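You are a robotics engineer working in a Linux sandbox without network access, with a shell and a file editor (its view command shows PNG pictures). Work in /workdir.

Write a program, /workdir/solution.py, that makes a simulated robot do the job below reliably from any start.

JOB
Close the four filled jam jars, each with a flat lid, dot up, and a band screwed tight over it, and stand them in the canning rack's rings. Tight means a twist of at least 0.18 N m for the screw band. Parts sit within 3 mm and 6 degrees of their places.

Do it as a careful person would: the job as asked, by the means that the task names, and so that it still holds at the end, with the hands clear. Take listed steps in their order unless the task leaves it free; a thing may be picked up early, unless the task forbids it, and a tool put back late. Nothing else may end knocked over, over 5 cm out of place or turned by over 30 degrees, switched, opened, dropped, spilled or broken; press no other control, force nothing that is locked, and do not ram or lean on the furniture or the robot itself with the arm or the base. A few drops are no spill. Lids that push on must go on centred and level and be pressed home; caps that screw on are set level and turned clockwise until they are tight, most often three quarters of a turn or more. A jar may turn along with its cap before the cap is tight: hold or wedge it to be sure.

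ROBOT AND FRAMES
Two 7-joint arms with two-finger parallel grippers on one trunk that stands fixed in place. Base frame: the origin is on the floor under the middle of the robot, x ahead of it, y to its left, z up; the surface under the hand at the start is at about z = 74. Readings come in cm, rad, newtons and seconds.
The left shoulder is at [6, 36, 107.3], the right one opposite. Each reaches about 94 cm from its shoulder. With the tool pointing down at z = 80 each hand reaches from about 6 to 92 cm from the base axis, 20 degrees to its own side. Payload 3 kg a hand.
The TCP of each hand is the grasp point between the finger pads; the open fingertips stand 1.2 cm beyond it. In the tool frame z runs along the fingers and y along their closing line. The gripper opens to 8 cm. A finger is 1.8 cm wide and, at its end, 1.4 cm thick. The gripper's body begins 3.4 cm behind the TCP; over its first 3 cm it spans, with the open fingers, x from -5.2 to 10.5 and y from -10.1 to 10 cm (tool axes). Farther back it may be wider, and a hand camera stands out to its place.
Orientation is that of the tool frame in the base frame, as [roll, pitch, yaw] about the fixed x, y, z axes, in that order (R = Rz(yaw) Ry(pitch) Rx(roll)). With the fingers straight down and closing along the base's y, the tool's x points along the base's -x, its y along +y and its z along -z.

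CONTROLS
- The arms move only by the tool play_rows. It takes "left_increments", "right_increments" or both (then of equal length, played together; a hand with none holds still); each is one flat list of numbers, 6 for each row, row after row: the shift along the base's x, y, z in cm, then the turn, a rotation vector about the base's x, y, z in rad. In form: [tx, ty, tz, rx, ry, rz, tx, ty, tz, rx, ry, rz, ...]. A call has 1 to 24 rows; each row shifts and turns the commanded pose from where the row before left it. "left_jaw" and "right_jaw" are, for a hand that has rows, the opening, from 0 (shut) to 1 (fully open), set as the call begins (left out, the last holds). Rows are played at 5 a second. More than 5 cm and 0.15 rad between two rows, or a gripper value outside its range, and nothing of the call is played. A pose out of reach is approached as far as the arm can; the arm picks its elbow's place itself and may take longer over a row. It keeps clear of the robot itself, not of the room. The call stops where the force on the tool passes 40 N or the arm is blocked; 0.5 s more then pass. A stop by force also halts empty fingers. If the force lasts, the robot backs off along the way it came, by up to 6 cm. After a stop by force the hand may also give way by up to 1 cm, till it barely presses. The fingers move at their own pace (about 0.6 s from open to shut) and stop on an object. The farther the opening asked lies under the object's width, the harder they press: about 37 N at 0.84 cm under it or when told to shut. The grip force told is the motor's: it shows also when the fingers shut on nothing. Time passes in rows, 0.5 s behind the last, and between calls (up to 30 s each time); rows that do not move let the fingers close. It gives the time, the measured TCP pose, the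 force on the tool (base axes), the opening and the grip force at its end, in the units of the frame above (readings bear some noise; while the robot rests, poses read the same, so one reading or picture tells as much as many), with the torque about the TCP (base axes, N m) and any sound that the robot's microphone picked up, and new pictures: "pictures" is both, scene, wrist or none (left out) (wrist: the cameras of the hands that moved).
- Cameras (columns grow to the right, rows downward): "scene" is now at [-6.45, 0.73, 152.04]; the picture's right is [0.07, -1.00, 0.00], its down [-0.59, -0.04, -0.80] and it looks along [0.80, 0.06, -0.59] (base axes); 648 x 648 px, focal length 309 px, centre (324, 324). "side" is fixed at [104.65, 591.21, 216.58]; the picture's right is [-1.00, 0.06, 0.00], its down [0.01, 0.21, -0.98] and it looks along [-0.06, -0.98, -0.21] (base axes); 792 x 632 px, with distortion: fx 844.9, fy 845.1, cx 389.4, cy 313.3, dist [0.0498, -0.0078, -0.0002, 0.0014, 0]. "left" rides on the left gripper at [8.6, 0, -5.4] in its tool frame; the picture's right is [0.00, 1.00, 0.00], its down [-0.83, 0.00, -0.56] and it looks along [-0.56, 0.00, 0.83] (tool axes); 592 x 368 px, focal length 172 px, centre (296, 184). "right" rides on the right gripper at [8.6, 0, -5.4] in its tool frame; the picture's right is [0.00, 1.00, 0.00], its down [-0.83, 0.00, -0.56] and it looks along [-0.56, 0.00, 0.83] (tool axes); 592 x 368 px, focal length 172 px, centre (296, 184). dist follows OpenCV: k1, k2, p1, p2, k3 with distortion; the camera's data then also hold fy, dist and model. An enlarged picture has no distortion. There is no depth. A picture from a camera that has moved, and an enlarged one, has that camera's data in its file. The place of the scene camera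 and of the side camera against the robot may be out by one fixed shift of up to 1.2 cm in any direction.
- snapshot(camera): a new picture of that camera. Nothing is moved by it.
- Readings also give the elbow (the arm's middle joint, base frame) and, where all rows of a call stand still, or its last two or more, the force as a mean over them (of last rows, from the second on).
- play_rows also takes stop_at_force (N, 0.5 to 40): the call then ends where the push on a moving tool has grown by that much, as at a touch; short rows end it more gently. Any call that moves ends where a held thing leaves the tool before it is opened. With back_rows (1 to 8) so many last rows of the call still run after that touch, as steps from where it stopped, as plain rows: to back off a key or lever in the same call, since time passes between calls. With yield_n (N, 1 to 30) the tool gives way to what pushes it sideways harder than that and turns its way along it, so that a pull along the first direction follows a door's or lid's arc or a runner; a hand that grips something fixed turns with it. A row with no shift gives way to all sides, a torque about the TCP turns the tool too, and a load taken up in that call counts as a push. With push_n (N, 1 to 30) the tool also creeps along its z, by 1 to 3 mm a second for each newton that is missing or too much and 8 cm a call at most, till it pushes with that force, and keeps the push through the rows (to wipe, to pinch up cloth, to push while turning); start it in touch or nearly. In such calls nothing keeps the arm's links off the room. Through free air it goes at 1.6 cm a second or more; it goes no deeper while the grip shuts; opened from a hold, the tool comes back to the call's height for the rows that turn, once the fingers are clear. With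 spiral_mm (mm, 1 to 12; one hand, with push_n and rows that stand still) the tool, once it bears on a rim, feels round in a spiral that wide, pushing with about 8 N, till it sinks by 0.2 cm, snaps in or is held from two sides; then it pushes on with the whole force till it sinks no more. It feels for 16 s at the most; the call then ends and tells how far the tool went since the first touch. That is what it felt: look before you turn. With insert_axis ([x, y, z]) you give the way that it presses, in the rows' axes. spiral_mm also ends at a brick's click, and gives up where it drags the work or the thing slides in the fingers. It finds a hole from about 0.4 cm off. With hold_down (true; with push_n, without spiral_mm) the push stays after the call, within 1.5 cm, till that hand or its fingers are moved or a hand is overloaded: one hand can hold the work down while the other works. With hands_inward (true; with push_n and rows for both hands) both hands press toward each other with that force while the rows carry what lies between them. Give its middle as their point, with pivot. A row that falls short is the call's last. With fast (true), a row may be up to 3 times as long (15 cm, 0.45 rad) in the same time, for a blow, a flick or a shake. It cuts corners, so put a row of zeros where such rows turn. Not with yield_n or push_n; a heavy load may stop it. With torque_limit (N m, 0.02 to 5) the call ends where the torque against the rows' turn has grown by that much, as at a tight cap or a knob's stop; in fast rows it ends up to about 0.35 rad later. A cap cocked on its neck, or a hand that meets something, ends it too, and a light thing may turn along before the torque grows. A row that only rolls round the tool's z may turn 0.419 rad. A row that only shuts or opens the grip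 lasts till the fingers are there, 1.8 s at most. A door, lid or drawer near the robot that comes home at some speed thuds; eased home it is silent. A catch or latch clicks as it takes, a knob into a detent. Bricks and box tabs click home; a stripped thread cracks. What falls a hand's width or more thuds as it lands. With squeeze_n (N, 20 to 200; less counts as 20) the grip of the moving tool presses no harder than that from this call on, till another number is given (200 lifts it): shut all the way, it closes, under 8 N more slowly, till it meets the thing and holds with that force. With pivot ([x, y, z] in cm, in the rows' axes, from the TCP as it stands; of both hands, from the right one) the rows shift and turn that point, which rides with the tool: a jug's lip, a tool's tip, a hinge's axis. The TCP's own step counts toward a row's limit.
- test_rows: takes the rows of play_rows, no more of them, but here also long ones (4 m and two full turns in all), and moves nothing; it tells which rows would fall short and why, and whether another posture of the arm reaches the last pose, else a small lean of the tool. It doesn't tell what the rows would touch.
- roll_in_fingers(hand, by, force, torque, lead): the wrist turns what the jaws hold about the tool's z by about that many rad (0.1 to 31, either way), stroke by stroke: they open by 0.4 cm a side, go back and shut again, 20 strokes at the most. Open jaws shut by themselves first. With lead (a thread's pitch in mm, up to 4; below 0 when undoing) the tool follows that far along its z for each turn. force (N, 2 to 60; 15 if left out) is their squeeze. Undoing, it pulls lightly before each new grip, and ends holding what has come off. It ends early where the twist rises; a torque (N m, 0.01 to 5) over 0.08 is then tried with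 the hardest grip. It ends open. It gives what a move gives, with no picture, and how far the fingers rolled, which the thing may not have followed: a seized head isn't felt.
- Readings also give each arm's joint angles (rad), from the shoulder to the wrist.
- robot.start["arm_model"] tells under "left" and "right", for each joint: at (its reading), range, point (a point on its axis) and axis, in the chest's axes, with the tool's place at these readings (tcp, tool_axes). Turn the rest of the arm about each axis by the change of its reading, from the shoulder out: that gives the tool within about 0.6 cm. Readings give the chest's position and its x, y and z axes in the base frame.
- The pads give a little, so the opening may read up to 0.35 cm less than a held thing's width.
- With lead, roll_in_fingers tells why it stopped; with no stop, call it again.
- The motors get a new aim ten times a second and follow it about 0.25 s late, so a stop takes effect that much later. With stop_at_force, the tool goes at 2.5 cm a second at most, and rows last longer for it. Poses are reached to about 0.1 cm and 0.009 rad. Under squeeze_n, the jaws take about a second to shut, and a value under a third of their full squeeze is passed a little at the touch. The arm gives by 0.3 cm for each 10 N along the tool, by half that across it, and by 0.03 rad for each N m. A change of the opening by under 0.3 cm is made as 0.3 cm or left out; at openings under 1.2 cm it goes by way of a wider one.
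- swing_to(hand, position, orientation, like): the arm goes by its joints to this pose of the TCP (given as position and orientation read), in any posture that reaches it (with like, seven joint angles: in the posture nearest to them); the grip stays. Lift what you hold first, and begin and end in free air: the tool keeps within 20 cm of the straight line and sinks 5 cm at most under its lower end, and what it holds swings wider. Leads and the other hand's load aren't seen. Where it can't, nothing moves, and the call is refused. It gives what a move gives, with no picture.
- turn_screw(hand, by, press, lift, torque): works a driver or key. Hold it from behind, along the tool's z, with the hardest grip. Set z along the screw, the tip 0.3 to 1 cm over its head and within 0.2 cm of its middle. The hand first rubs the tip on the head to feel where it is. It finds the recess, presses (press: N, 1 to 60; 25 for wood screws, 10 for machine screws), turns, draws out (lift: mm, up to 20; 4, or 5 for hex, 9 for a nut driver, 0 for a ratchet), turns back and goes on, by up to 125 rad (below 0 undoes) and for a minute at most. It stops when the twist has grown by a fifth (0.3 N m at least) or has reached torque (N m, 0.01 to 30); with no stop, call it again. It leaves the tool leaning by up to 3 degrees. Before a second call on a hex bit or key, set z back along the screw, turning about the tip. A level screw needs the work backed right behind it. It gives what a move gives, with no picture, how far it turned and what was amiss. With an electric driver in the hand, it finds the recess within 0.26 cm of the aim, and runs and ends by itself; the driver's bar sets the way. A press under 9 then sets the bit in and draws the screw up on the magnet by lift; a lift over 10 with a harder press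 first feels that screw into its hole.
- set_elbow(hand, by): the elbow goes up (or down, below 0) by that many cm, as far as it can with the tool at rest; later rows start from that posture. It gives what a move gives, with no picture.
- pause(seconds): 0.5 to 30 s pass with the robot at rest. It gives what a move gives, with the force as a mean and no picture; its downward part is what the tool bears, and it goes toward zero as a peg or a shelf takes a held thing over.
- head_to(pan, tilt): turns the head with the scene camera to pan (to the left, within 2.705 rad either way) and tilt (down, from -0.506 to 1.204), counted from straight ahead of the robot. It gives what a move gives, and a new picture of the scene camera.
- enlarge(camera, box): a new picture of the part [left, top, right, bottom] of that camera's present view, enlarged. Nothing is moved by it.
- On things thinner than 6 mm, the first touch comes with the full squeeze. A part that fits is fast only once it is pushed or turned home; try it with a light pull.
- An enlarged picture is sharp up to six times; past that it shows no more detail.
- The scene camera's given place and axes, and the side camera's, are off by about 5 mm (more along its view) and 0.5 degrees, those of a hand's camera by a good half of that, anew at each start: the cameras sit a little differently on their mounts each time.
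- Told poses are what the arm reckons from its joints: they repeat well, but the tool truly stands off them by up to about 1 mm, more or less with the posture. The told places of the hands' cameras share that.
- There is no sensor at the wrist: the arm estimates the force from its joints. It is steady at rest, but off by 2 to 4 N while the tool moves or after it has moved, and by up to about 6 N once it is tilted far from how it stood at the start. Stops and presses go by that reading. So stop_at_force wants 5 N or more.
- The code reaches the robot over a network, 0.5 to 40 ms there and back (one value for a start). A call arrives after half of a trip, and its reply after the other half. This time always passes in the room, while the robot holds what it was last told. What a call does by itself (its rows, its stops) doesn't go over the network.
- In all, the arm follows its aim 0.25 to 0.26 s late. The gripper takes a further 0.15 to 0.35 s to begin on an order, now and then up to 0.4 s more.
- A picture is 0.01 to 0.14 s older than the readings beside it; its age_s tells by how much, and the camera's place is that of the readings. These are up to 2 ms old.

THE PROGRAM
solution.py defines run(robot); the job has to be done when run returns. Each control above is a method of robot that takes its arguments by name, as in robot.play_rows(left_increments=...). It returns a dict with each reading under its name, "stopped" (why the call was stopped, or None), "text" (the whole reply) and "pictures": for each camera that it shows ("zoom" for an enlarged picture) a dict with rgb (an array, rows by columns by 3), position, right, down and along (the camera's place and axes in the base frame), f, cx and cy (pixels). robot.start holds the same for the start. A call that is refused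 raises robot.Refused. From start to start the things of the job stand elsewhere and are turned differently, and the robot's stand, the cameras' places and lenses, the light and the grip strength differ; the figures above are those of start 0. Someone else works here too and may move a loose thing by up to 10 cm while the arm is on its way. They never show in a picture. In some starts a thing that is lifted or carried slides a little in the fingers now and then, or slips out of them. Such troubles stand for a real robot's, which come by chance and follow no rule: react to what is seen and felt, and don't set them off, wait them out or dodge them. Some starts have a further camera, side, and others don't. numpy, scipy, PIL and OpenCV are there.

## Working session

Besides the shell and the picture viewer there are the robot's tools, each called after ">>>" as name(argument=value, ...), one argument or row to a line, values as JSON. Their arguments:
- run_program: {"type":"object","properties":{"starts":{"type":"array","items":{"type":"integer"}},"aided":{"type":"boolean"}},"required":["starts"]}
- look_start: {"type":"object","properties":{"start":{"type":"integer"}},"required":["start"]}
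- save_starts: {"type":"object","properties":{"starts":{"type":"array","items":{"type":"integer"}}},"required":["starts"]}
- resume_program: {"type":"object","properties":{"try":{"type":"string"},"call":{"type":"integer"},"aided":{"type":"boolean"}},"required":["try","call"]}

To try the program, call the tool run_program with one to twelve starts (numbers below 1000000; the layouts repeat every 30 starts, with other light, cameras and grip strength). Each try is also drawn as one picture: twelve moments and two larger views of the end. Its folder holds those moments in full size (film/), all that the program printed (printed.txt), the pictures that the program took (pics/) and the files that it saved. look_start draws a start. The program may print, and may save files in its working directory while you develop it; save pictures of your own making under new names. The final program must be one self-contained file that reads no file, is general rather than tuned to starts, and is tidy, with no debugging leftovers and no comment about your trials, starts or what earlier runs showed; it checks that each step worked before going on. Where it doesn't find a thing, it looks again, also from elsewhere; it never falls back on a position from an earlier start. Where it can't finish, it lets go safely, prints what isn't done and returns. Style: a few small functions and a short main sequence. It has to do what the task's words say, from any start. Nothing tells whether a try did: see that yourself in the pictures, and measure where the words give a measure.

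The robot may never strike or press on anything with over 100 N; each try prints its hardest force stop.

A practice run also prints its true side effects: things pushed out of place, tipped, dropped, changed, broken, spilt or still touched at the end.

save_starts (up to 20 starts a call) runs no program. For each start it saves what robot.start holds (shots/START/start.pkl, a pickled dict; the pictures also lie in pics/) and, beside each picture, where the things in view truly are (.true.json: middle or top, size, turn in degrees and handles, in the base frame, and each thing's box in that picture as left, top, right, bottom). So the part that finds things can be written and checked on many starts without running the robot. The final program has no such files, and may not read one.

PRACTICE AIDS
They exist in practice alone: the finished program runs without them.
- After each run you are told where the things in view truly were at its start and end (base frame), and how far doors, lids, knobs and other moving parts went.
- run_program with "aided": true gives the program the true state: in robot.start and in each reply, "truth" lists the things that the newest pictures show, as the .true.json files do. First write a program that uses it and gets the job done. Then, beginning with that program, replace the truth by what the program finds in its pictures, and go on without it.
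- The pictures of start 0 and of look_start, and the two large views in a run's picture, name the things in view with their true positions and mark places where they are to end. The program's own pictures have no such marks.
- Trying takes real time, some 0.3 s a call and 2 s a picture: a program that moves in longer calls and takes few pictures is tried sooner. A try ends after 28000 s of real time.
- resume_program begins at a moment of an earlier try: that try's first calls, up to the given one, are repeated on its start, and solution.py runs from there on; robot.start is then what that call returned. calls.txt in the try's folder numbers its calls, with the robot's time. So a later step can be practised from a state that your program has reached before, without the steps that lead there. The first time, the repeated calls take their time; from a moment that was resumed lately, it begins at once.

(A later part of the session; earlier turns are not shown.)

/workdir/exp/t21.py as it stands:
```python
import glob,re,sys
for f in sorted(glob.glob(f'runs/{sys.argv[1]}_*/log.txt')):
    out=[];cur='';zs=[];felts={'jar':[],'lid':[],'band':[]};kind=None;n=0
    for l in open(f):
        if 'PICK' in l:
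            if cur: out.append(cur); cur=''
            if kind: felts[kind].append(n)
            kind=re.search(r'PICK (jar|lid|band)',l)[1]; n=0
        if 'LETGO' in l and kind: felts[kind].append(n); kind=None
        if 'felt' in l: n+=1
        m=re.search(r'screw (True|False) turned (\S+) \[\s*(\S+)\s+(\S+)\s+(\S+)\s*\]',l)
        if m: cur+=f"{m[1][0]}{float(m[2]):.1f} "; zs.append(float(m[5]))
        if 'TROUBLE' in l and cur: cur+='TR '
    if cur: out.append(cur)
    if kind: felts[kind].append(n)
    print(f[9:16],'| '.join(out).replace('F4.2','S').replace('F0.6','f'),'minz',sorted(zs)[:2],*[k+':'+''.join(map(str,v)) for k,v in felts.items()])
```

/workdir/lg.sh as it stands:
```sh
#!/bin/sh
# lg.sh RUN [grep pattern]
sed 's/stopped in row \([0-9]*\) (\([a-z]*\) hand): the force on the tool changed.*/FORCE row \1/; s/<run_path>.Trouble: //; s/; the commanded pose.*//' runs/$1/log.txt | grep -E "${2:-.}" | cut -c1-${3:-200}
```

>>> run_program(
  starts=[4,8,12,15,21,22,23,24,29,43,47,50],
  aided=false,
)

```text
start 4: the program ran to its end; ended at 1382 s after 789 calls; force stops 0; side effects: none; picture: runs/031_start4/film.png
truly, at the start (base frame, cm): canning rack middle [75.2, 7.0, 77.2], turned -90.0 degrees; filled jam jar middle [60.2, 2.1, 78.2], turned -151.0 degrees; flat jar lid middle [82.0, -9.5, 76.7], turned -90.0 degrees; filled jam jar middle [60.4, 29.1, 78.2], turned 108.0 degrees; flat jar lid middle [82.0, -17.5, 76.7], turned -90.0 degrees; filled jam jar middle [83.1, 24.7, 78.2], turned 14.0 degrees; flat jar lid middle [74.0, -9.5, 76.7], turned -90.0 degrees; filled jam jar middle [69.1, 40.6, 78.2], turned -120.0 degrees; flat jar lid middle [74.0, -17.5, 76.7], turned -90.0 degrees; screw band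 middle [80.0, -26.8, 75.5], turned 17.0 degrees; screw band middle [64.5, -8.0, 75.5], turned -90.0 degrees; screw band middle [60.0, -19.2, 75.5], turned 157.0 degrees; screw band middle [60.8, -29.8, 75.2], turned -54.0 degrees; canning board middle [73.0, 7.0, 74.4], turned -90.0 degrees
truly, at the end (base frame, cm): canning rack middle [75.3, 7.0, 77.2], turned -90.0 degrees; filled jam jar middle [79.6, 2.6, 78.9], turned -134.0 degrees; flat jar lid middle [79.7, 11.5, 82.3], turned 167.0 degrees; filled jam jar middle [71.0, 11.6, 78.9], turned -27.0 degrees; flat jar lid middle [70.9, 11.6, 82.3], turned 174.0 degrees; filled jam jar middle [79.7, 11.5, 78.9], turned -100.0 degrees; flat jar lid middle [79.6, 2.7, 82.3], turned 46.0 degrees; filled jam jar middle [70.9, 2.6, 78.9], turned -59.0 degrees; flat jar lid middle [70.8, 2.6, 82.3], turned 21.0 degrees; screw band middle [79.6, 2.6, 82.0], turned -29.0 degrees; screw band middle [79.7, 11.5, 82.0], turned 92.0 degrees; screw band middle [71.0, 11.6, 82.0], turned -33.0 degrees; screw band middle [70.9, 2.6, 82.0], turned -48.0 degrees
All four jars are closed and stand in the rack.

start 8: the program ran to its end; ended at 1556 s after 863 calls; force stops 0; side effects: none; picture: runs/031_start8/film.png
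truly, at the start (base frame, cm): canning rack middle [75.1, 0.7, 77.2], turned -85.0 degrees; filled jam jar middle [85.0, 19.8, 78.2], turned 11.0 degrees; flat jar lid middle [82.4, -14.5, 76.7], turned -89.0 degrees; filled jam jar middle [87.6, 34.1, 77.9], turned -117.0 degrees; flat jar lid middle [82.5, -22.5, 76.7], turned -89.0 degrees; filled jam jar middle [63.7, 19.3, 78.2], turned -52.0 degrees; flat jar lid middle [74.4, -14.6, 76.7], turned -89.0 degrees; filled jam jar middle [70.3, 34.9, 78.2], turned 44.0 degrees; flat jar lid middle [74.5, -22.6, 76.7], turned -89.0 degrees; screw band middle [85.0, -30.1, 75.5], turned 128.0 degrees; screw band middle [58.9, 5.1, 75.3], turned 20.0 degrees; screw band middle [61.0, -30.8, 75.5], turned -17.0 degrees; screw band middle [60.2, -17.3, 75.5], turned 91.0 degrees; canning board middle [73.2, 1.8, 74.4], turned -89.0 degrees; lid stand middle [78.5, -18.6, 75.6], turned -89.0 degrees
truly, at the end (base frame, cm): canning rack middle [75.2, 0.6, 77.2], turned -85.0 degrees; filled jam jar middle [79.2, 5.3, 78.9], turned -146.0 degrees; flat jar lid middle [79.3, 5.3, 82.3], turned 33.0 degrees; filled jam jar middle [70.5, 4.5, 78.9], turned -46.0 degrees; flat jar lid middle [70.5, 4.5, 82.3], turned -104.0 degrees; filled jam jar middle [80.0, -3.5, 78.9], turned -171.0 degrees; flat jar lid middle [79.9, -3.5, 82.3], turned -178.0 degrees; filled jam jar middle [71.3, -4.2, 78.9], turned -68.0 degrees; flat jar lid middle [71.3, -4.3, 82.3], turned -164.0 degrees; screw band middle [70.5, 4.5, 82.0], turned -3.0 degrees; screw band middle [79.2, 5.3, 82.0], turned 53.0 degrees; screw band middle [71.3, -4.2, 82.0], turned -176.0 degrees; screw band middle [80.0, -3.5, 82.0], turned -94.0 degrees
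Looking again: the left arm was stopped: stopped in row 3 (left hand): the held thing left the 
All four jars are closed and stand in the rack.

start 12: the program ran to its end; ended at 1688 s after 971 calls; force stops 0; side effects: none; picture: runs/031_start12/film.png
truly, at the start (base frame, cm): canning rack middle [75.2, 12.0, 77.2], turned -90.0 degrees; filled jam jar middle [86.1, 42.5, 78.2], turned -73.0 degrees; flat jar lid middle [82.0, -4.5, 76.7], turned -90.0 degrees; filled jam jar middle [64.7, 30.2, 78.2], turned -17.0 degrees; flat jar lid middle [82.0, -12.5, 76.7], turned -90.0 degrees; filled jam jar middle [61.0, 7.7, 78.2], turned 9.0 degrees; flat jar lid middle [74.0, -4.5, 76.7], turned -90.0 degrees; filled jam jar middle [71.7, 43.4, 78.2], turned 10.0 degrees; flat jar lid middle [74.0, -12.5, 76.7], turned -90.0 degrees; screw band middle [82.9, -21.5, 75.5], turned 118.0 degrees; screw band middle [64.5, -3.0, 75.5], turned -90.0 degrees; screw band middle [58.7, -12.0, 75.3], turned -10.0 degrees; screw band middle [61.5, -22.5, 75.5], turned -79.0 degrees; canning board middle [73.0, 12.0, 74.4], turned -90.0 degrees; lid stand middle [78.0, -8.5, 75.6], turned -90.0 degrees
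truly, at the end (base frame, cm): canning rack middle [75.3, 12.0, 77.2], turned -90.0 degrees; filled jam jar middle [70.9, 16.5, 78.9], turned -35.0 degrees; flat jar lid middle [79.8, 16.5, 82.3], turned 60.0 degrees; filled jam jar middle [79.7, 7.5, 78.9], turned 143.0 degrees; flat jar lid middle [70.9, 16.4, 82.3], turned 168.0 degrees; filled jam jar middle [79.8, 16.4, 78.9], turned -110.0 degrees; flat jar lid middle [79.7, 7.5, 82.3], turned 60.0 degrees; filled jam jar middle [70.9, 7.5, 78.9], turned 176.0 degrees; flat jar lid middle [70.9, 7.5, 82.3], turned 137.0 degrees; screw band middle [79.7, 7.5, 82.0], turned 174.0 degrees; screw band middle [79.8, 16.4, 82.0], turned 65.0 degrees; screw band middle [70.9, 7.5, 82.0], turned 147.0 degrees; screw band middle [70.9, 16.5, 82.0], turned -149.0 degrees; desk fan vanes middle [25.6, -79.4, 79.7], turned to 0.0 degrees (shut 0.0, open 180.0)
truly, parts that move: desk fan vanes turns from 0 (shut) to 180 (open) degrees: 0 at the start, 0 to 0 on the way, 0 at the end
Looking again: the left arm was stopped: stopped in row 4 (left hand): the held thing left the 
Looking again: a band did not come to rest at its height
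All four jars are closed and stand in the rack.

start 15: the program ran to its end; ended at 1425 s after 807 calls; force stops 0; side effects: none; picture: runs/031_start15/film.png
truly, at the start (base frame, cm): canning rack middle [75.5, 10.8, 77.2], turned -91.0 degrees; filled jam jar middle [76.6, 33.7, 78.2], turned -77.0 degrees; flat jar lid middle [82.0, -5.8, 76.7], turned -91.0 degrees; filled jam jar middle [85.2, 36.9, 78.2], turned 95.0 degrees; flat jar lid middle [81.8, -13.8, 76.7], turned -91.0 degrees; filled jam jar middle [64.0, 31.5, 78.2], turned -176.0 degrees; flat jar lid middle [74.0, -5.7, 76.7], turned -91.0 degrees; filled jam jar middle [71.6, 42.6, 78.2], turned 107.0 degrees; flat jar lid middle [73.8, -13.7, 76.7], turned -91.0 degrees; screw band middle [79.8, -24.3, 75.5], turned -58.0 degrees; screw band middle [58.8, -22.0, 75.4], turned -144.0 degrees; screw band middle [60.7, -8.4, 75.5], turned 83.0 degrees; screw band middle [68.2, -21.3, 75.5], turned -91.0 degrees; canning board middle [73.3, 10.8, 74.4], turned -91.0 degrees; lid stand middle [77.9, -9.7, 75.6], turned -91.0 degrees
truly, at the end (base frame, cm): canning rack middle [75.6, 10.9, 77.2], turned -91.0 degrees; filled jam jar middle [80.0, 15.2, 78.9], turned 161.0 degrees; flat jar lid middle [80.0, 15.2, 82.3], turned 43.0 degrees; filled jam jar middle [80.1, 6.3, 78.9], turned -43.0 degrees; flat jar lid middle [71.3, 15.5, 82.3], turned 128.0 degrees; filled jam jar middle [71.3, 15.5, 78.9], turned 90.0 degrees; flat jar lid middle [80.0, 6.3, 82.3], turned -149.0 degrees; filled jam jar middle [71.2, 6.6, 78.9], turned -8.0 degrees; flat jar lid middle [71.3, 6.7, 82.3], turned 162.0 degrees; screw band middle [80.1, 6.3, 82.0], turned 54.0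 degrees; screw band middle [71.2, 6.6, 82.0], turned 115.0 degrees; screw band middle [80.0, 15.2, 82.0], turned -91.0 degrees; screw band middle [71.3, 15.5, 82.0], turned 123.0 degrees; desk fan vanes middle [25.6, -79.4, 79.7], turned to 0.0 degrees (shut 0.0, open 180.0)
truly, parts that move: desk fan vanes turns from 0 (shut) to 180 (open) degrees: 0 at the start, 0 to 0 on the way, 0 at the end
All four jars are closed and stand in the rack.

start 21: the program ran to its end; ended at 1422 s after 786 calls; force stops 0; side effects: none; picture: runs/031_start21/film.png
truly, at the start (base frame, cm): canning rack middle [75.2, -8.0, 77.2], turned -90.0 degrees; filled jam jar middle [83.9, 8.5, 78.2], turned 17.0 degrees; flat jar lid middle [82.0, -24.5, 76.7], turned -90.0 degrees; filled jam jar middle [82.3, 19.2, 78.2], turned -6.0 degrees; flat jar lid middle [82.0, -32.5, 76.7], turned -90.0 degrees; filled jam jar middle [62.8, 11.1, 78.2], turned -10.0 degrees; flat jar lid middle [74.0, -24.5, 76.7], turned -90.0 degrees; filled jam jar middle [73.3, 17.4, 78.2], turned -154.0 degrees; flat jar lid middle [74.0, -32.5, 76.7], turned -90.0 degrees; screw band middle [77.6, -44.6, 75.4], turned 2.0 degrees; screw band middle [60.1, -41.5, 75.5], turned -105.0 degrees; screw band middle [59.4, -31.2, 75.4], turned -177.0 degrees; screw band middle [68.5, -40.2, 75.5], turned -90.0 degrees; canning board middle [73.0, -8.0, 74.4], turned -90.0 degrees
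truly, at the end (base frame, cm): canning rack middle [75.3, -8.1, 77.2], turned -90.0 degrees; filled jam jar middle [79.8, -3.7, 78.9], turned 38.0 degrees; flat jar lid middle [79.9, -3.7, 82.3], turned -144.0 degrees; filled jam jar middle [79.8, -12.4, 78.9], turned -168.0 degrees; flat jar lid middle [70.7, -3.7, 82.3], turned -157.0 degrees; filled jam jar middle [71.1, -12.7, 78.9], turned -150.0 degrees; flat jar lid middle [79.7, -12.5, 82.3], turned 164.0 degrees; filled jam jar middle [70.7, -3.6, 78.9], turned 100.0 degrees; flat jar lid middle [71.1, -12.7, 82.3], turned 160.0 degrees; screw band middle [70.7, -3.6, 82.0], turned 157.0 degrees; screw band middle [71.1, -12.7, 82.0], turned 60.0 degrees; screw band middle [79.8, -3.7, 82.0], turned 131.0 degrees; screw band middle [79.8, -12.4, 82.0], turned 82.0 degrees
All four jars are closed and stand in the rack.

start 22: the program ran to its end; ended at 1375 s after 765 calls; force stops 0; side effects: none; picture: runs/031_start22/film.png
truly, at the start (base frame, cm): canning rack middle [75.2, 2.0, 77.2], turned -90.0 degrees; filled jam jar middle [85.7, 22.1, 78.2], turned -17.0 degrees; flat jar lid middle [82.0, -14.5, 76.7], turned -90.0 degrees; filled jam jar middle [87.9, 34.6, 77.9], turned -27.0 degrees; flat jar lid middle [82.0, -22.5, 76.7], turned -90.0 degrees; filled jam jar middle [64.9, 24.5, 78.2], turned 166.0 degrees; flat jar lid middle [74.0, -14.5, 76.7], turned -90.0 degrees; filled jam jar middle [72.9, 31.0, 78.2], turned -165.0 degrees; flat jar lid middle [74.0, -22.5, 76.7], turned -90.0 degrees; screw band middle [78.2, -32.5, 75.5], turned 26.0 degrees; screw band middle [62.2, -16.2, 75.5], turned -93.0 degrees; screw band middle [59.0, -2.1, 75.3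], turned -25.0 degrees; screw band middle [64.9, -30.9, 75.5], turned 48.0 degrees; canning board middle [73.0, 2.0, 74.4], turned -90.0 degrees; lid stand middle [78.0, -18.5, 75.6], turned -90.0 degrees; canning leaflet middle [100.3, 6.1, 87.3], turned -90.0 degrees
truly, at the end (base frame, cm): canning rack middle [75.3, 2.0, 77.2], turned -90.0 degrees; filled jam jar middle [79.7, 6.4, 78.9], turned -173.0 degrees; flat jar lid middle [79.7, 6.4, 82.3], turned 36.0 degrees; filled jam jar middle [71.0, -2.6, 78.9], turned -107.0 degrees; flat jar lid middle [71.0, 6.4, 82.3], turned 122.0 degrees; filled jam jar middle [79.8, -2.4, 78.9], turned 76.0 degrees; flat jar lid middle [79.8, -2.5, 82.3], turned -150.0 degrees; filled jam jar middle [70.9, 6.4, 78.9], turned -3.0 degrees; flat jar lid middle [71.0, -2.7, 82.3], turned 150.0 degrees; screw band middle [70.9, 6.4, 82.0], turned 144.0 degrees; screw band middle [79.8, -2.4, 82.0], turned 112.0 degrees; screw band middle [79.7, 6.4, 82.0], turned 65.0 degrees; screw band middle [71.0, -2.6, 82.0], turned -157.0 degrees
All four jars are closed and stand in the rack.

start 23: the program ran to its end; ended at 1593 s after 870 calls; force stops 0; side effects: none; picture: runs/031_start23/film.png
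truly, at the start (base frame, cm): canning rack middle [75.2, -8.0, 77.2], turned -90.0 degrees; filled jam jar middle [70.0, 13.5, 78.2], turned -88.0 degrees; flat jar lid middle [82.0, -24.5, 76.7], turned -90.0 degrees; filled jam jar middle [88.0, 20.9, 77.9], turned -44.0 degrees; flat jar lid middle [82.0, -32.5, 76.7], turned -90.0 degrees; filled jam jar middle [60.3, 9.5, 78.2], turned -34.0 degrees; flat jar lid middle [74.0, -24.5, 76.7], turned -90.0 degrees; filled jam jar middle [71.3, 26.2, 78.2], turned 10.0 degrees; flat jar lid middle [74.0, -32.5, 76.7], turned -90.0 degrees; screw band middle [77.6, -42.9, 75.5], turned 110.0 degrees; screw band middle [60.2, -2.7, 75.5], turned 139.0 degrees; screw band middle [61.0, -34.7, 75.5], turned -167.0 degrees; screw band middle [68.5, -40.2, 75.5], turned -90.0 degrees; canning board middle [73.0, -8.0, 74.4], turned -90.0 degrees
truly, at the end (base frame, cm): canning rack middle [76.7, -8.2, 77.2], turned -88.0 degrees; filled jam jar middle [80.8, -3.7, 78.9], turned 129.0 degrees; flat jar lid middle [80.9, -3.8, 82.3], turned -150.0 degrees; filled jam jar middle [72.4, -3.9, 78.9], turned -91.0 degrees; flat jar lid middle [72.4, -12.7, 82.3], turned 173.0 degrees; filled jam jar middle [81.1, -12.5, 78.9], turned -154.0 degrees; flat jar lid middle [81.1, -12.5, 82.3], turned 175.0 degrees; filled jam jar middle [72.3, -12.6, 78.9], turned -137.0 degrees; flat jar lid middle [72.4, -3.9, 82.3], turned -179.0 degrees; screw band middle [72.3, -12.6, 82.0], turned -70.0 degrees; screw band middle [80.8, -3.7, 82.0], turned -98.0 degrees; screw band middle [81.1, -12.5, 82.0], turned 9.0 degrees; screw band middle [72.4, -3.9, 82.0], turned 97.0 degrees
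Looking again: a jar is not where it was
Looking again: a jar is not where it was
All four jars are closed and stand in the rack.

start 24: the program ran to its end; ended at 1444 s after 796 calls; force stops 0; side effects: none; picture: runs/031_start24/film.png
truly, at the start (base frame, cm): canning rack middle [75.2, -8.0, 77.2], turned -90.0 degrees; filled jam jar middle [60.7, 12.0, 78.2], turned 47.0 degrees; flat jar lid middle [82.0, -24.5, 76.7], turned -90.0 degrees; filled jam jar middle [75.4, 15.4, 78.2], turned 148.0 degrees; flat jar lid middle [82.0, -32.5, 76.7], turned -90.0 degrees; filled jam jar middle [71.7, 7.5, 78.2], turned -92.0 degrees; flat jar lid middle [74.0, -24.5, 76.7], turned -90.0 degrees; filled jam jar middle [69.4, 26.1, 78.2], turned 100.0 degrees; flat jar lid middle [74.0, -32.5, 76.7], turned -90.0 degrees; screw band middle [87.3, -41.0, 75.3], turned 31.0 degrees; screw band middle [59.8, -21.9, 75.5], turned 143.0 degrees; screw band middle [65.9, -34.6, 75.5], turned -137.0 degrees; screw band middle [65.6, -43.8, 75.5], turned 122.0 degrees; lid stand middle [78.0, -28.5, 75.6], turned -90.0 degrees
truly, at the end (base frame, cm): canning rack middle [75.3, -8.1, 77.2], turned -90.0 degrees; filled jam jar middle [71.0, -3.7, 78.9], turned 16.0 degrees; flat jar lid middle [79.7, -3.7, 82.3], turned 53.0 degrees; filled jam jar middle [79.8, -12.6, 78.9], turned -9.0 degrees; flat jar lid middle [71.0, -3.7, 82.3], turned -87.0 degrees; filled jam jar middle [79.8, -3.7, 78.9], turned 29.0 degrees; flat jar lid middle [79.8, -12.6, 82.3], turned 150.0 degrees; filled jam jar middle [71.1, -12.6, 78.9], turned 84.0 degrees; flat jar lid middle [71.2, -12.6, 82.3], turned -48.0 degrees; screw band middle [71.0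, -3.7, 82.0], turned -155.0 degrees; screw band middle [79.8, -3.7, 82.0], turned -91.0 degrees; screw band middle [79.8, -12.6, 82.0], turned 8.0 degrees; screw band middle [71.1, -12.6, 82.0], turned 66.0 degrees
All four jars are closed and stand in the rack.

start 29: the program ran to its end; ended at 1385 s after 776 calls; force stops 0; side effects: none; picture: runs/031_start29/film.png
truly, at the start (base frame, cm): canning rack middle [75.2, 2.0, 77.2], turned -90.0 degrees; filled jam jar middle [81.7, 20.5, 78.2], turned 7.0 degrees; flat jar lid middle [82.0, -14.5, 76.7], turned -90.0 degrees; filled jam jar middle [86.2, 32.8, 78.2], turned -172.0 degrees; flat jar lid middle [82.0, -22.5, 76.7], turned -90.0 degrees; filled jam jar middle [64.7, 20.5, 78.2], turned -18.0 degrees; flat jar lid middle [74.0, -14.5, 76.7], turned -90.0 degrees; filled jam jar middle [69.0, 29.5, 78.2], turned -45.0 degrees; flat jar lid middle [74.0, -22.5, 76.7], turned -90.0 degrees; screw band middle [84.8, -30.0, 75.5], turned -30.0 degrees; screw band middle [59.1, -12.8, 75.4], turned -164.0 degrees; screw band middle [62.1, -21.3, 75.5], turned 10.0 degrees; screw band middle [60.6, -28.9, 75.5], turned 166.0 degrees; lid stand middle [78.0, -18.5, 75.6], turned -90.0 degrees; canning board middle [73.0, 2.0, 74.4], turned -90.0 degrees
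truly, at the end (base frame, cm): canning rack middle [75.3, 2.0, 77.2], turned -90.0 degrees; filled jam jar middle [79.8, 6.4, 78.9], turned 174.0 degrees; flat jar lid middle [79.8, 6.5, 82.3], turned 37.0 degrees; filled jam jar middle [70.9, -2.4, 78.9], turned 20.0 degrees; flat jar lid middle [70.9, 6.4, 82.3], turned -176.0 degrees; filled jam jar middle [79.7, -2.4, 78.9], turned -143.0 degrees; flat jar lid middle [79.7, -2.4, 82.3], turned 115.0 degrees; filled jam jar middle [71.0, 6.4, 78.9], turned -171.0 degrees; flat jar lid middle [70.9, -2.4, 82.3], turned 52.0 degrees; screw band middle [71.0, 6.4, 82.0], turned 79.0 degrees; screw band middle [79.8, 6.4, 82.0], turned -59.0 degrees; screw band middle [79.7, -2.4, 82.0], turned 180.0 degrees; screw band middle [70.9, -2.4, 82.0], turned -138.0 degrees
All four jars are closed and stand in the rack.

start 43: the program ran to its end; ended at 1932 s after 981 calls; force stops 1, the hardest at 40 N; side effects: jam jar2 on the floor; picture: runs/031_start43/film.png
truly, at the start (base frame, cm): canning rack middle [75.2, 2.0, 77.2], turned -90.0 degrees; filled jam jar middle [54.6, 14.4, 76.6], turned -94.0 degrees; flat jar lid middle [82.0, -14.5, 76.7], turned -90.0 degrees; filled jam jar middle [65.3, 28.6, 78.2], turned 99.0 degrees; flat jar lid middle [82.0, -22.5, 76.7], turned -90.0 degrees; filled jam jar middle [58.2, -0.8, 77.9], turned -123.0 degrees; flat jar lid middle [74.0, -14.5, 76.7], turned -90.0 degrees; filled jam jar middle [73.2, 36.5, 78.2], turned 17.0 degrees; flat jar lid middle [74.0, -22.5, 76.7], turned -90.0 degrees; screw band middle [85.8, -34.8, 75.2], turned 64.0 degrees; screw band middle [59.5, -10.6, 75.5], turned -80.0 degrees; screw band middle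 [59.2, -21.4, 75.4], turned 109.0 degrees; screw band middle [67.9, -33.9, 75.5], turned -179.0 degrees; canning board middle [73.0, 2.0, 74.4], turned -90.0 degrees; lid stand middle [78.0, -18.5, 75.6], turned -90.0 degrees
truly, at the end (base frame, cm): canning rack middle [75.3, 2.0, 77.2], turned -90.0 degrees; filled jam jar middle [79.7, -2.4, 78.9], turned -158.0 degrees; flat jar lid middle [79.7, 6.4, 82.3], turned 47.0 degrees; filled jam jar middle [79.7, 6.3, 78.9], turned -156.0 degrees; flat jar lid middle [70.9, 6.3, 82.3], turned 174.0 degrees; filled jam jar middle [38.1, -8.1, 3.1], turned 103.0 degrees; flat jar lid middle [79.8, -2.3, 82.3], turned -12.0 degrees; filled jam jar middle [71.0, 6.3, 78.9], turned -128.0 degrees; flat jar lid middle [74.1, -22.5, 76.7], turned -90.0 degrees; screw band middle [71.0, 6.3, 82.0], turned 163.0 degrees; screw band middle [79.7, 6.3, 82.0], turned -115.0 degrees; screw band middle [79.7, -2.4, 82.0], turned 175.0 degrees; screw band middle [68.0, -33.9, 75.5], turned -179.0 degrees
Looking again: the right arm was stopped: stopped in row 3 (right hand): the held thing left th
Looking again: the right arm was stopped: stopped in row 4 (right hand): the held thing left th
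Looking again: no jar can be stood on a free spot
Looking again: no jar can be stood on a free spot
Looking again: no jar can be stood on a free spot
Looking again: no jar can be stood on a free spot
Looking again: no jar can be stood on a free spot
Looking again: no jar can be stood on a free spot
Looking again: no jar can be stood on a free spot
Not done: 1 of the four jars are not closed or not in the rack.

start 47: the program ran to its end; ended at 1529 s after 828 calls; force stops 0; side effects: none; picture: runs/031_start47/film.png
truly, at the start (base frame, cm): canning rack middle [80.2, 7.0, 77.2], turned -90.0 degrees; filled jam jar middle [59.3, 24.7, 76.7], turned -90.0 degrees; flat jar lid middle [87.0, -9.5, 76.7], turned -90.0 degrees; filled jam jar middle [82.7, 34.4, 78.2], turned 16.0 degrees; flat jar lid middle [87.0, -17.5, 76.7], turned -90.0 degrees; filled jam jar middle [81.4, 24.0, 78.2], turned 93.0 degrees; flat jar lid middle [79.0, -9.5, 76.7], turned -90.0 degrees; filled jam jar middle [74.0, 34.5, 78.2], turned -45.0 degrees; flat jar lid middle [79.0, -17.5, 76.7], turned -90.0 degrees; screw band middle [64.4, -27.9, 75.2], turned -73.0 degrees; screw band middle [69.5, -8.0, 75.5], turned -90.0 degrees; screw band middle [67.3, -15.8, 75.5], turned 72.0 degrees; screw band middle [73.5, -27.8, 75.5], turned 165.0 degrees; canning board middle [78.0, 7.0, 74.4], turned -90.0 degrees; lid stand middle [83.0, -13.5, 75.6], turned -90.0 degrees
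truly, at the end (base frame, cm): canning rack middle [81.1, 7.4, 77.2], turned -88.0 degrees; filled jam jar middle [76.9, 2.8, 78.9], turned -110.0 degrees; flat jar lid middle [85.4, 11.9, 82.3], turned -73.0 degrees; filled jam jar middle [85.6, 3.1, 78.9], turned -5.0 degrees; flat jar lid middle [76.6, 11.7, 82.3], turned -45.0 degrees; filled jam jar middle [85.4, 11.9, 78.9], turned 149.0 degrees; flat jar lid middle [85.6, 3.1, 82.3], turned -132.0 degrees; filled jam jar middle [76.5, 11.6, 78.9], turned 90.0 degrees; flat jar lid middle [76.9, 2.9, 82.3], turned 119.0 degrees; screw band middle [76.9, 2.8, 82.0], turned 56.0 degrees; screw band middle [85.4, 11.9, 82.0], turned 64.0 degrees; screw band middle [85.6, 3.1, 82.0], turned -3.0 degrees; screw band middle [76.5, 11.6, 82.0], turned -104.0 degrees
All four jars are closed and stand in the rack.

start 50: the program ran to its end; ended at 1643 s after 917 calls; force stops 0; side effects: none; picture: runs/031_start50/film.png
truly, at the start (base frame, cm): canning rack middle [75.2, 12.0, 77.2], turned -90.0 degrees; filled jam jar middle [83.0, 35.9, 78.2], turned 133.0 degrees; flat jar lid middle [82.0, -4.5, 76.7], turned -90.0 degrees; filled jam jar middle [54.0, 42.9, 76.7], turned -80.0 degrees; flat jar lid middle [82.0, -12.5, 76.7], turned -90.0 degrees; filled jam jar middle [64.0, 29.4, 78.2], turned -70.0 degrees; flat jar lid middle [74.0, -4.5, 76.7], turned -90.0 degrees; filled jam jar middle [69.2, 46.7, 78.2], turned 41.0 degrees; flat jar lid middle [74.0, -12.5, 76.7], turned -90.0 degrees; screw band middle [82.3, -21.3, 75.5], turned -178.0 degrees; screw band middle [60.9, 10.8, 75.5], turned -76.0 degrees; screw band middle [64.4, -8.7, 75.5], turned -164.0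 degrees; screw band middle [61.9, -22.6, 75.5], turned -84.0 degrees; lid stand middle [78.0, -8.5, 75.6], turned -90.0 degrees; canning board middle [73.0, 12.0, 74.4], turned -90.0 degrees
truly, at the end (base frame, cm): canning rack middle [75.3, 12.1, 77.2], turned -90.0 degrees; filled jam jar middle [79.7, 16.4, 78.9], turned 13.0 degrees; flat jar lid middle [79.8, 16.4, 82.3], turned 88.0 degrees; filled jam jar middle [71.1, 7.6, 78.9], turned 10.0 degrees; flat jar lid middle [70.9, 16.4, 82.3], turned 173.0 degrees; filled jam jar middle [79.7, 7.5, 78.9], turned 79.0 degrees; flat jar lid middle [79.8, 7.5, 82.3], turned 58.0 degrees; filled jam jar middle [71.0, 16.4, 78.9], turned -28.0 degrees; flat jar lid middle [71.1, 7.7, 82.3], turned -153.0 degrees; screw band middle [71.0, 16.4, 82.0], turned 77.0 degrees; screw band middle [79.7, 16.4, 82.0], turned 59.0 degrees; screw band middle [79.7, 7.5, 82.0], turned -73.0 degrees; screw band middle [71.1, 7.6, 82.0], turned 118.0 degrees; desk fan vanes middle [25.6, -79.4, 79.7], turned to 0.0 degrees (shut 0.0, open 180.0)
truly, parts that move: desk fan vanes turns from 0 (shut) to 180 (open) degrees: 0 at the start, 0 to 0 on the way, 0 at the end
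Looking again: a band did not come to rest at its height
All four jars are closed and stand in the rack.
```

```bash
cd /workdir; python3 exp/t21.py 031 | cut -c1-260; ./lg.sh 031_start43 'PICK|TROUBLE|LETGO|held|SURVEY|play_rows|felt' 330 | head -70
```

```text
start12 S S T0.1 f T0.5 f | S S T0.2 f T0.2 f | S S T0.1 f T0.2 f | S S T0.1 f T0.2 f  minz [81.46, 81.69] jar:111101111 lid:1111 band:11771
start15 S S T0.1 f T0.2 f | S S T0.2 f T0.2 f | S S T0.0 f T0.1 f | S S T0.1 f T0.2 f  minz [81.35, 81.36] jar:11111111 lid:1111 band:3113
start21 S S T0.2 f T0.1 f | S S T0.1 f T0.1 f | S S T0.1 f T0.1 f | S S T0.1 f T0.2 f  minz [81.84, 81.85] jar:11111111 lid:1111 band:1111
start22 S S T0.2 f T0.0 f | S S T0.2 f T0.4 f | S S T0.3 f T0.1 f | S S T0.1 f T0.1 f  minz [81.67, 81.79] jar:11111111 lid:1111 band:1111
start23 S S T0.2 f T0.2 f | S S T0.1 f T-0.0 f | S S T0.0 f T0.2 f | S S T0.1 f T0.1 f  minz [81.84, 81.85] jar:111001111 lid:1111 band:3111
start24 S S T0.1 f T0.2 f | S S T0.1 f T0.2 f | S S T0.1 f T0.2 f | S S T0.0 f f f T0.1 f T0.1 f  minz [81.83, 81.84] jar:1111111 lid:1111 band:3111
start29 S S T0.1 f T0.1 f | S S T0.2 f T0.0 f | S S T0.2 f T0.2 f | S S T0.1 f f f T0.0 f T0.1 f  minz [81.82, 81.82] jar:11111111 lid:1111 band:1111
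start4/ S S T0.0 f T0.1 f | S S T0.1 f T0.3 f | S S T0.4 f T0.4 f | S S T0.1 f f f T0.3 f T0.4 f  minz [81.33, 81.36] jar:11111111 lid:1111 band:1111
start43 S S T0.2 f T0.1 f | S S T0.1 f f f T0.3 f T0.1 f | S S F0.1 f f f T0.2 f T0.1 f | T0.5 f T0.1 f  minz [81.7, 81.71] jar:011111011 lid:111 band:411
start47 S S f f T0.3 f T0.1 f | S S T0.2 f T0.1 f | S S T0.2 f f f T0.1 f T0.1 f | S S T0.2 f T0.1 f  minz [81.46, 81.78] jar:11111111 lid:1111 band:1111
start50 S S T0.5 f T0.3 f | S S T0.1 f T0.4 f | S S T0.3 f T0.1 f | S S T0.2 f T0.2 f  minz [81.38, 81.75] jar:11111111 lid:1111 band:11721
start8/ S S T0.0 f T0.4 f | S S T0.0 f T0.1 f | S S T0.0 f T0.2 f | S S T0.1 f T0.2 f  minz [81.65, 81.79] jar:111111011 lid:1111 band:3311
[48 t94] SURVEY rack [75.16  1.98 75.5 ] 0.57 jar[73.25, 36.39, 81.63] t1.9 m0.61; jar[57.2, -0.85, 81.34] t16.4 m0.60; jar[65.35, 28.49, 81.69] t0.6 m0.53; jar[51.32, 14.75, 76.85] t89.5 m0.44; lid[81.87, -14.47, 77.24] t1.3 m0.37; lid[73.92, -22.45, 77.21] t0.4 m0.36; lid[73.91, -14.48, 77.22] t1.2 m0.36; lid[81.88, -22.45, 77
[52 t94] PICK jar[57.2, -0.85, 81.34] t16.4 m0.60 right lean 0 to [65.5  14.25 81.6 ] score 13.7
[62 t140]   held right w 5.28 lean 0 at [57.8  -0.81 79.01] miss [ 0.02 -0.08 -0.04]
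[63 t141]    play_rows {} stopped in row 3 (right hand): the held thing left the tool
[63 t141] TROUBLE the right arm was stopped: stopped in row 3 (right hand): the held thing left the tool
[63 t141] LETGO right [57.84 -0.96 86.87] 4.36 the right arm was stopped: stopped in row 3 (right hand): the held thing left th
[64 t143]    play_rows {'right_jaw': 0.0} heard: thud
[88 t186] SURVEY rack [75.16  2.   75.5 ] 0.62 jar[73.27, 36.41, 81.56] t1.5 m0.60; jar[65.32, 28.53, 81.76] t0.4 m0.60; jar[51.26, 14.52, 76.97] t89.1 m0.48; lid[73.91, -14.49, 77.25] t2.2 m0.36; lid[81.87, -14.48, 77.25] t1.1 m0.36; lid[81.88, -22.46, 77.23] t3.6 m0.35; lid[73.92, -22.46, 77.25] t0.2 m0.35; band[67.92, -34.04,
[91 t186] PICK jar[65.32, 28.53, 81.76] t0.4 m0.60 left lean 0 to [65.5  14.25 81.6 ] score 14.0
[101 t222]   held left w 5.3 lean 0 at [65.24 28.56 79.44] miss [-0.03  0.04  0.04]
[109 t235]   felt True [65.45 14.32 80.09] sank 1.44 F [-1.2, 0.3, 0.1]
[120 t245] PICK lid[81.87, -14.48, 77.25] t1.1 m0.36 right lean 9 to [65.5  14.25 81.88] score 9.3
[130 t260]   held right w 4.58 lean 9 at [ 81.94 -14.48  77.61] miss [ 0.01 -0.01 -0.06]
[138 t274]   felt True [65.62 14.34 82.8 ] sank 1.62 F [1.4, -0.9, -0.3]
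[154 t293] PICK band[59.35, -10.65, 76.54] t0.0 m0.48 right lean 0 to [65.61 14.24 82.5 ] score 10.0
[168 t318]   held left w 5.23 lean 9 at [ 59.35 -10.59  76.29] miss [-0.   -0.03  0.02]
[176 t330]   felt True [65.73 13.89 83.1 ] sank 0.44 F [-1.5, 0.2, 1.8]
[185 t341]   felt True [65.93 13.96 83.31] sank 0.26 F [-0.9, -0.8, 1.6]
[194 t352]   felt True [65.61 13.76 83.26] sank 0.31 F [-2.2, -0.8, -0.9]
[203 t364]   felt True [65.61 14.01 82.59] sank 0.98 F [-0.6, 0.4, -1.1]
[236 t432]    play_rows {'push_n': 28, 'torque_limit': 0.25} stopped in row 8 (left hand): the torque grew by the amount asked
[248 t450]    play_rows {'push_n': 28, 'torque_limit': 0.25} stopped in row 8 (left hand): the torque grew by the amount asked
[256 t459] PICK jar**[67.41, 14.41, 81.6] t0.0 m4.00 left lean 9 to [79.57  6.41 82.3 ] score 15.1
[268 t479]   held left w 5.36 lean 9 at [67.3  14.35 79.6 ] miss [0.03 0.02 0.04]
[276 t495]   felt True [79.49  6.17 80.35] sank 1.37 F [-1.6, -0.9, -3.2]
[304 t546] SURVEY rack [75.18  2.   75.5 ] 0.52 jar**[79.54, 6.26, 82.44] t0.0 m2.00; jar[73.28, 36.32, 81.66] t0.6 m0.64; jar[51.34, 14.66, 76.49] t94.0 m0.43; lid[73.94, -22.47, 77.15] t2.1 m0.37; lid[73.94, -14.5, 77.19] t0.6 m0.36; lid[81.91, -22.46, 77.2] t1.8 m0.35; band[67.96, -34.09, 76.31] t0.0 m0.52; band[86.19, -34.91
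[306 t546] PICK jar[51.34, 14.66, 76.49] t94.0 m0.43 left lean 60 to [ 65.75 -11.25  81.6 ] score 10.9
[316 t579]   held left w 5.26 lean 60 at [53.17 14.58 77.44] miss [0.03 0.04 0.03]
[324 t598]   felt True [ 65.16 -11.8   79.48] sank 1.69 F [-2.5, -0.1, 0.2]
[352 t651] SURVEY rack [75.19  2.   75.5 ] 0.55 jar**[79.57, 6.27, 82.49] t0.0 m2.00; jar[65.83, -11.24, 81.86] t1.7 m0.71; jar[73.32, 36.36, 81.62] t0.6 m0.64; lid[73.95, -14.5, 77.24] t2.0 m0.36; lid[73.96, -22.48, 77.25] t1.0 m0.35; lid[81.92, -22.46, 77.25] t4.6 m0.34; band[67.99, -34.02, 76.47] t0.0 m0.53; band[86.17, -34.9
[355 t651] PICK lid[73.95, -14.5, 77.24] t2.0 m0.36 right lean 0 to [ 65.83 -11.24  81.88] score 9.9
[366 t688]   held right w 4.55 lean 0 at [ 74.02 -14.51  77.59] miss [0.02 0.02 0.06]
[374 t703]   felt True [ 65.9  -11.14  82.71] sank 1.69 F [0.3, -0.2, -0.4]
[383 t708] PICK band[59.04, -21.55, 76.45] t0.0 m0.47 right lean 0 to [ 65.8  -11.18  82.5 ] score 10.0
[393 t722]   held right w 5.26 lean 0 at [ 58.87 -21.33  76.21] miss [-0.13  0.04 -0.  ]
[402 t736]   felt True [ 65.84 -11.1   82.64] sank 1.03 F [-0.3, 1.1, -1.0]
[437 t804]    play_rows {'push_n': 28, 'torque_limit': 0.25} stopped in row 6 (right hand): the torque grew by the amount asked
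[461 t847]    play_rows {'push_n': 28, 'torque_limit': 0.25} stopped in row 10 (right hand): the torque grew by the amount asked
[473 t866]    play_rows {'push_n': 28, 'torque_limit': 0.25} stopped in row 6 (right hand): the torque grew by the amount asked
[481 t875] PICK jar**[68.98, -10.96, 81.6] t0.0 m0.00 right lean -14 to [79.6  -2.41 82.3 ] score 13.2
[493 t894]   held right w 5.34 lean -14 at [ 68.8  -11.03  79.65] miss [-0.06  0.03  0.  ]
[501 t907]   felt True [79.54 -2.58 80.36] sank 1.53 F [0.6, -0.1, -3.2]
[528 t955] SURVEY rack [75.22  1.94 75.5 ] 0.43 jar**[79.59, 6.24, 82.43] t0.0 m2.00; jar**[79.56, -2.44, 82.57] t0.0 m2.00; jar[73.3, 36.34, 81.58] t1.2 m0.63; lid[73.98, -22.47, 77.26] t5.0 m0.34; lid[81.95, -22.48, 77.25] t1.4 m0.34; band[67.78, -33.95, 76.54] t0.0 m0.47; band[85.94, -34.75, 76.52] t0.0 m0.46
[529 t955] PICK jar[73.3, 36.34, 81.58] t1.2 m0.63 left lean 0 to [ 65.75 -10.75  81.6 ] score 14.0
[539 t988]   held left w 5.28 lean 0 at [73.27 36.29 79.44] miss [-0.01 -0.07  0.04]
[546 t1002]   felt True [ 65.74 -10.98  79.49] sank 1.42 F [-1.1, 0.1, -2.7]
[555 t1012] PICK lid[81.95, -22.48, 77.25] t1.4 m0.34 right lean 0 to [ 65.75 -10.75  81.88] score 9.9
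[565 t1026]   held right w 4.55 lean 0 at [ 82.   -22.51  77.57] miss [-0.01 -0.    0.03]
[573 t1040]   felt True [ 65.82 -10.77  82.72] sank 1.72 F [0.2, 0.3, -1.4]
[581 t1045] PICK band[85.94, -34.75, 76.52] t0.0 m0.46 right lean 9 to [ 65.78 -10.74  82.5 ] score 9.4
[591 t1060]   held right w 5.3 lean 9 at [ 85.67 -34.79  75.93] miss [-0.1   0.04 -0.06]
[600 t1074]   felt True [ 65.73 -10.5   82.57] sank 0.99 F [-0.6, 0.2, -2.2]
[638 t1147]    play_rows {'push_n': 28, 'torque_limit': 0.25} stops so far: 1, the hardest at 40 N / stopped in row 7 (right hand): the force on the tool passed its limit at 40 N (the readings are from after the stop)
[639 t1149]    play_rows {'push_n': 28, 'torque_limit': 0.65} stops so far: 1, the hardest at 40 N
[640 t1150]    play_rows {'push_n': 2} stops so far: 1, the hardest at 40 N
[641 t1152]    play_rows {'right_jaw': 0.9} stops so far: 1, the hardest at 40 N
[643 t1154]    play_rows {} stops so far: 1, the hardest at 40 N
[644 t1156]    play_rows {} stops so far: 1, the hardest at 40 N
[645 t1157]    play_rows {} stops so far: 1, the hardest at 40 N
[647 t1159]    play_rows {'stop_at_force': 15, 'right_jaw': 0.8374999999999999} stops so far: 1, the hardest at 40 N
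[648 t1161]    play_rows {'stop_at_force': 15} stops so far: 1, the hardest at 40 N
[649 t1163]    play_rows {'squeeze_n': 200, 'right_jaw': 0.0} stops so far: 1, the hardest at 40 N
[650 t1168]    play_rows {'push_n': 28, 'torque_limit': 0.25} stops so far: 1, the hardest at 40 N
[651 t1169]    play_rows {'push_n': 28, 'torque_limit': 0.65} stops so far: 1, the hardest at 40 N
[652 t1171]    play_rows {'push_n': 2} stops so far: 1, the hardest at 40 N
[653 t1173]    play_rows {'right_jaw': 0.9} stops so far: 1, the hardest at 40 N
[655 t1175]    play_rows {} stops so far: 1, the hardest at 40 N
[656 t1176]    play_rows {} stops so far: 1, the hardest at 40 N
[657 t1178]    play_rows {} stops so far: 1, the hardest at 40 N
[659 t1181]    play_rows {'stop_at_force': 15, 'right_jaw': 0.8374999999999999} stops so far: 1, the hardest at 40 N
```

View /workdir/runs/031_start43/film.png

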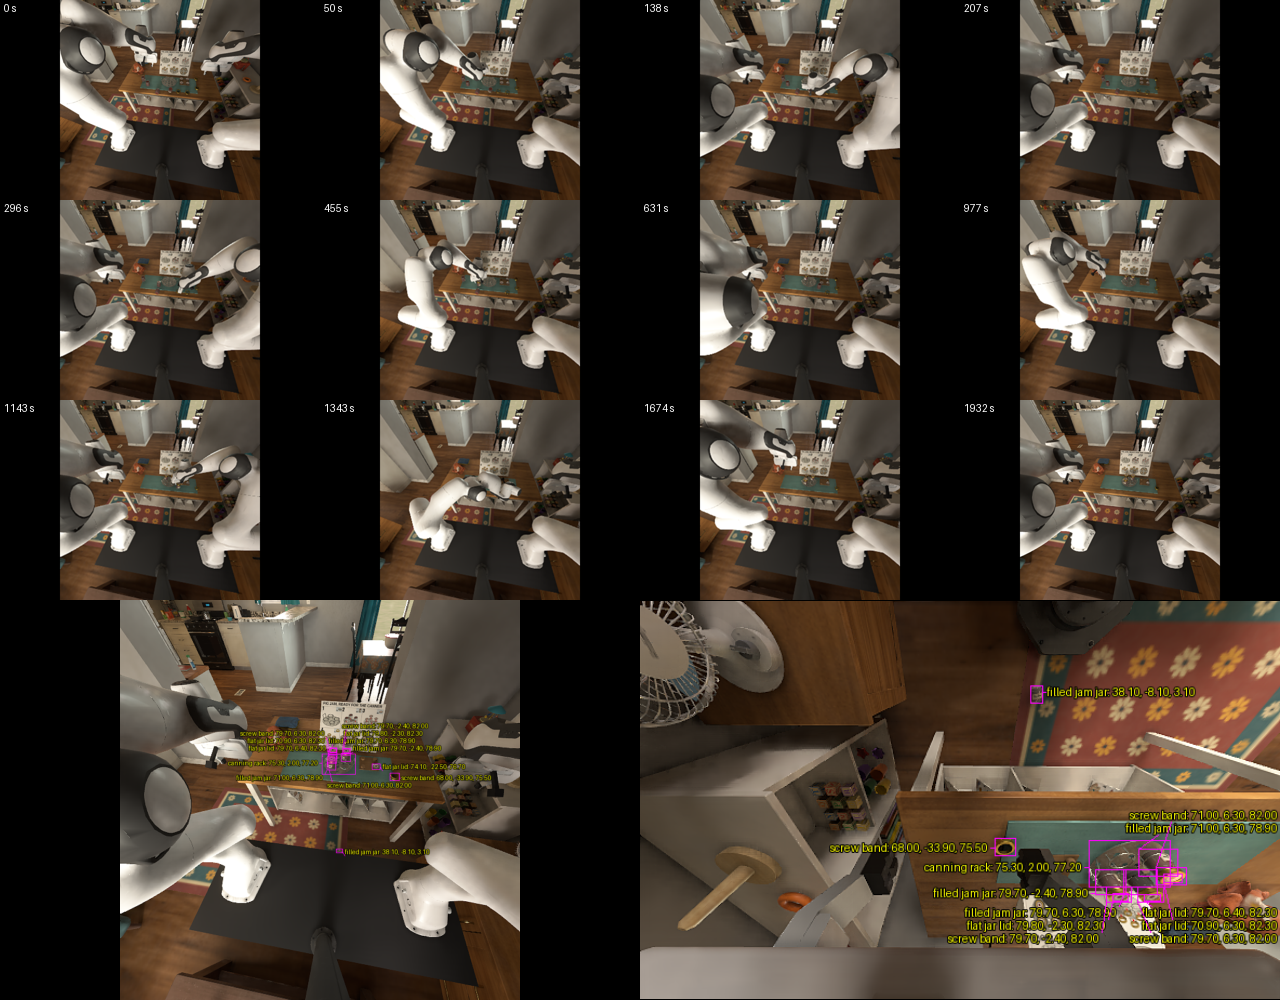

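```bash
cd /workdir && ./lg.sh 031_start43 . 260 | sed -n 4,16p; sed -n 55,68p runs/031_start43/calls.txt | cut -c1-420; for r in runs/0[23]*; do grep -H -B2 -A1 'TROUBLE.*held thing' $r/log.txt 2>/dev/null| grep -E 'held (left|right)|LETGO' | cut -c6-170; done
```

```text
[52 t94] PICK jar[57.2, -0.85, 81.34] t16.4 m0.60 right lean 0 to [65.5  14.25 81.6 ] score 13.7
[54 t129]    seen jar[57.2, -0.72, 81.13] t17.2 m0.67 d [ 0.    0.13 -0.21] 
[57 t131]    seen jar[57.14, -0.73, 81.16] t16.9 m0.72 d [-0.06 -0.02  0.03] 
[62 t140]   held right w 5.28 lean 0 at [57.8  -0.81 79.01] miss [ 0.02 -0.08 -0.04]
[63 t141]    play_rows {} stopped in row 3 (right hand): the held thing left the tool
[63 t141] TROUBLE the right arm was stopped: stopped in row 3 (right hand): the held thing left the tool
[63 t141] LETGO right [57.84 -0.96 86.87] 4.36 the right arm was stopped: stopped in row 3 (right hand): the held thing left th
[64 t143]    play_rows {'right_jaw': 0.0} heard: thud
[88 t186] SURVEY rack [75.16  2.   75.5 ] 0.62 jar[73.27, 36.41, 81.56] t1.5 m0.60; jar[65.32, 28.53, 81.76] t0.4 m0.60; jar[51.26, 14.52, 76.97] t89.1 m0.48; lid[73.91, -14.49, 77.25] t2.2 m0.36; lid[81.87, -14.48, 77.25] t1.1 m0.36; lid[81.88, -22.46, 77.23]
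[91 t186] PICK jar[65.32, 28.53, 81.76] t0.4 m0.60 left lean 0 to [65.5  14.25 81.6 ] score 14.0
[93 t210]    seen jar[65.32, 28.5, 81.58] t0.2 m0.76 d [ 0.   -0.03 -0.18] 
[96 t212]    seen jar[65.27, 28.52, 81.6] t0.3 m0.72 d [-0.04  0.02  0.02] 
[101 t222]   held left w 5.3 lean 0 at [65.24 28.56 79.44] miss [-0.03  0.04  0.04]
55 129.8 s test_rows
56 130.9 s play_rows
57 131.0 s enlarge
58 132.7 s test_rows
59 133.7 s play_rows
60 135.9 s play_rows
61 138.1 s play_rows
62 140.2 s play_rows
63 141.4 s play_rows
64 142.9 s play_rows
65 144.6 s play_rows
66 145.7 s play_rows
67 149.0 s play_rows
68 149.8 s swing_to
026_start3/log.txt-[89 t177]   held right w 4.58 lean 9 at [ 81.9  -14.37  77.22] miss [-0.08  0.02 -0.02]
026_start3/log.txt-[91 t180] LETGO right [72.29  1.91 89.58] 2.29 <run_path>.Trouble: the right arm was stopped: stopped in row 5 (right hand): the held thing left t
030_start16/log.txt-[439 t817]   held right w 5.33 lean 34 at [71.66 -5.09 79.76] miss [-0.   -0.    0.04]
030_start16/log.txt-[440 t818] LETGO right [71.69 -5.09 87.91] 4.55 <run_path>.Trouble: the right arm was stopped: stopped in row 4 (right hand): the held thing left
030_start19/log.txt-[457 t832]   held right w 4.59 lean 9 at [ 81.96 -12.29  77.49] miss [ 0.01  0.02 -0.05]
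030_start19/log.txt-[459 t835] LETGO right [ 77.26 -10.69  89.89] 2.65 <run_path>.Trouble: the right arm was stopped: stopped in row 4 (right hand): the held thing l
031_start12/log.txt-[427 t773]   held left w 5.28 lean 9 at [86.08 42.42 79.48] miss [-0.03 -0.01  0.03]
031_start12/log.txt-[428 t774] LETGO left [86.05 42.44 89.03] 0.0 <run_path>.Trouble: the left arm was stopped: stopped in row 4 (left hand): the held thing left the
031_start43/log.txt-[62 t140]   held right w 5.28 lean 0 at [57.8  -0.81 79.01] miss [ 0.02 -0.08 -0.04]
031_start43/log.txt-[63 t141] LETGO right [57.84 -0.96 86.87] 4.36 <run_path>.Trouble: the right arm was stopped: stopped in row 3 (right hand): the held thing left 
031_start43/log.txt-[695 t1236]   held right w 5.34 lean 0 at [69.27 -9.35 79.5 ] miss [ 0.02 -0.    0.02]
031_start43/log.txt-[696 t1237] LETGO right [69.26 -9.33 87.61] 4.54 <run_path>.Trouble: the right arm was stopped: stopped in row 4 (right hand): the held thing lef
031_start8/log.txt-[657 t1192]   held left w 5.34 lean 0 at [70.28 34.74 79.4 ] miss [-0.01 -0.06 -0.06]
031_start8/log.txt-[658 t1193] LETGO left [70.3  34.71 86.88] 4.35 <run_path>.Trouble: the left arm was stopped: stopped in row 3 (left hand): the held thing left th
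```

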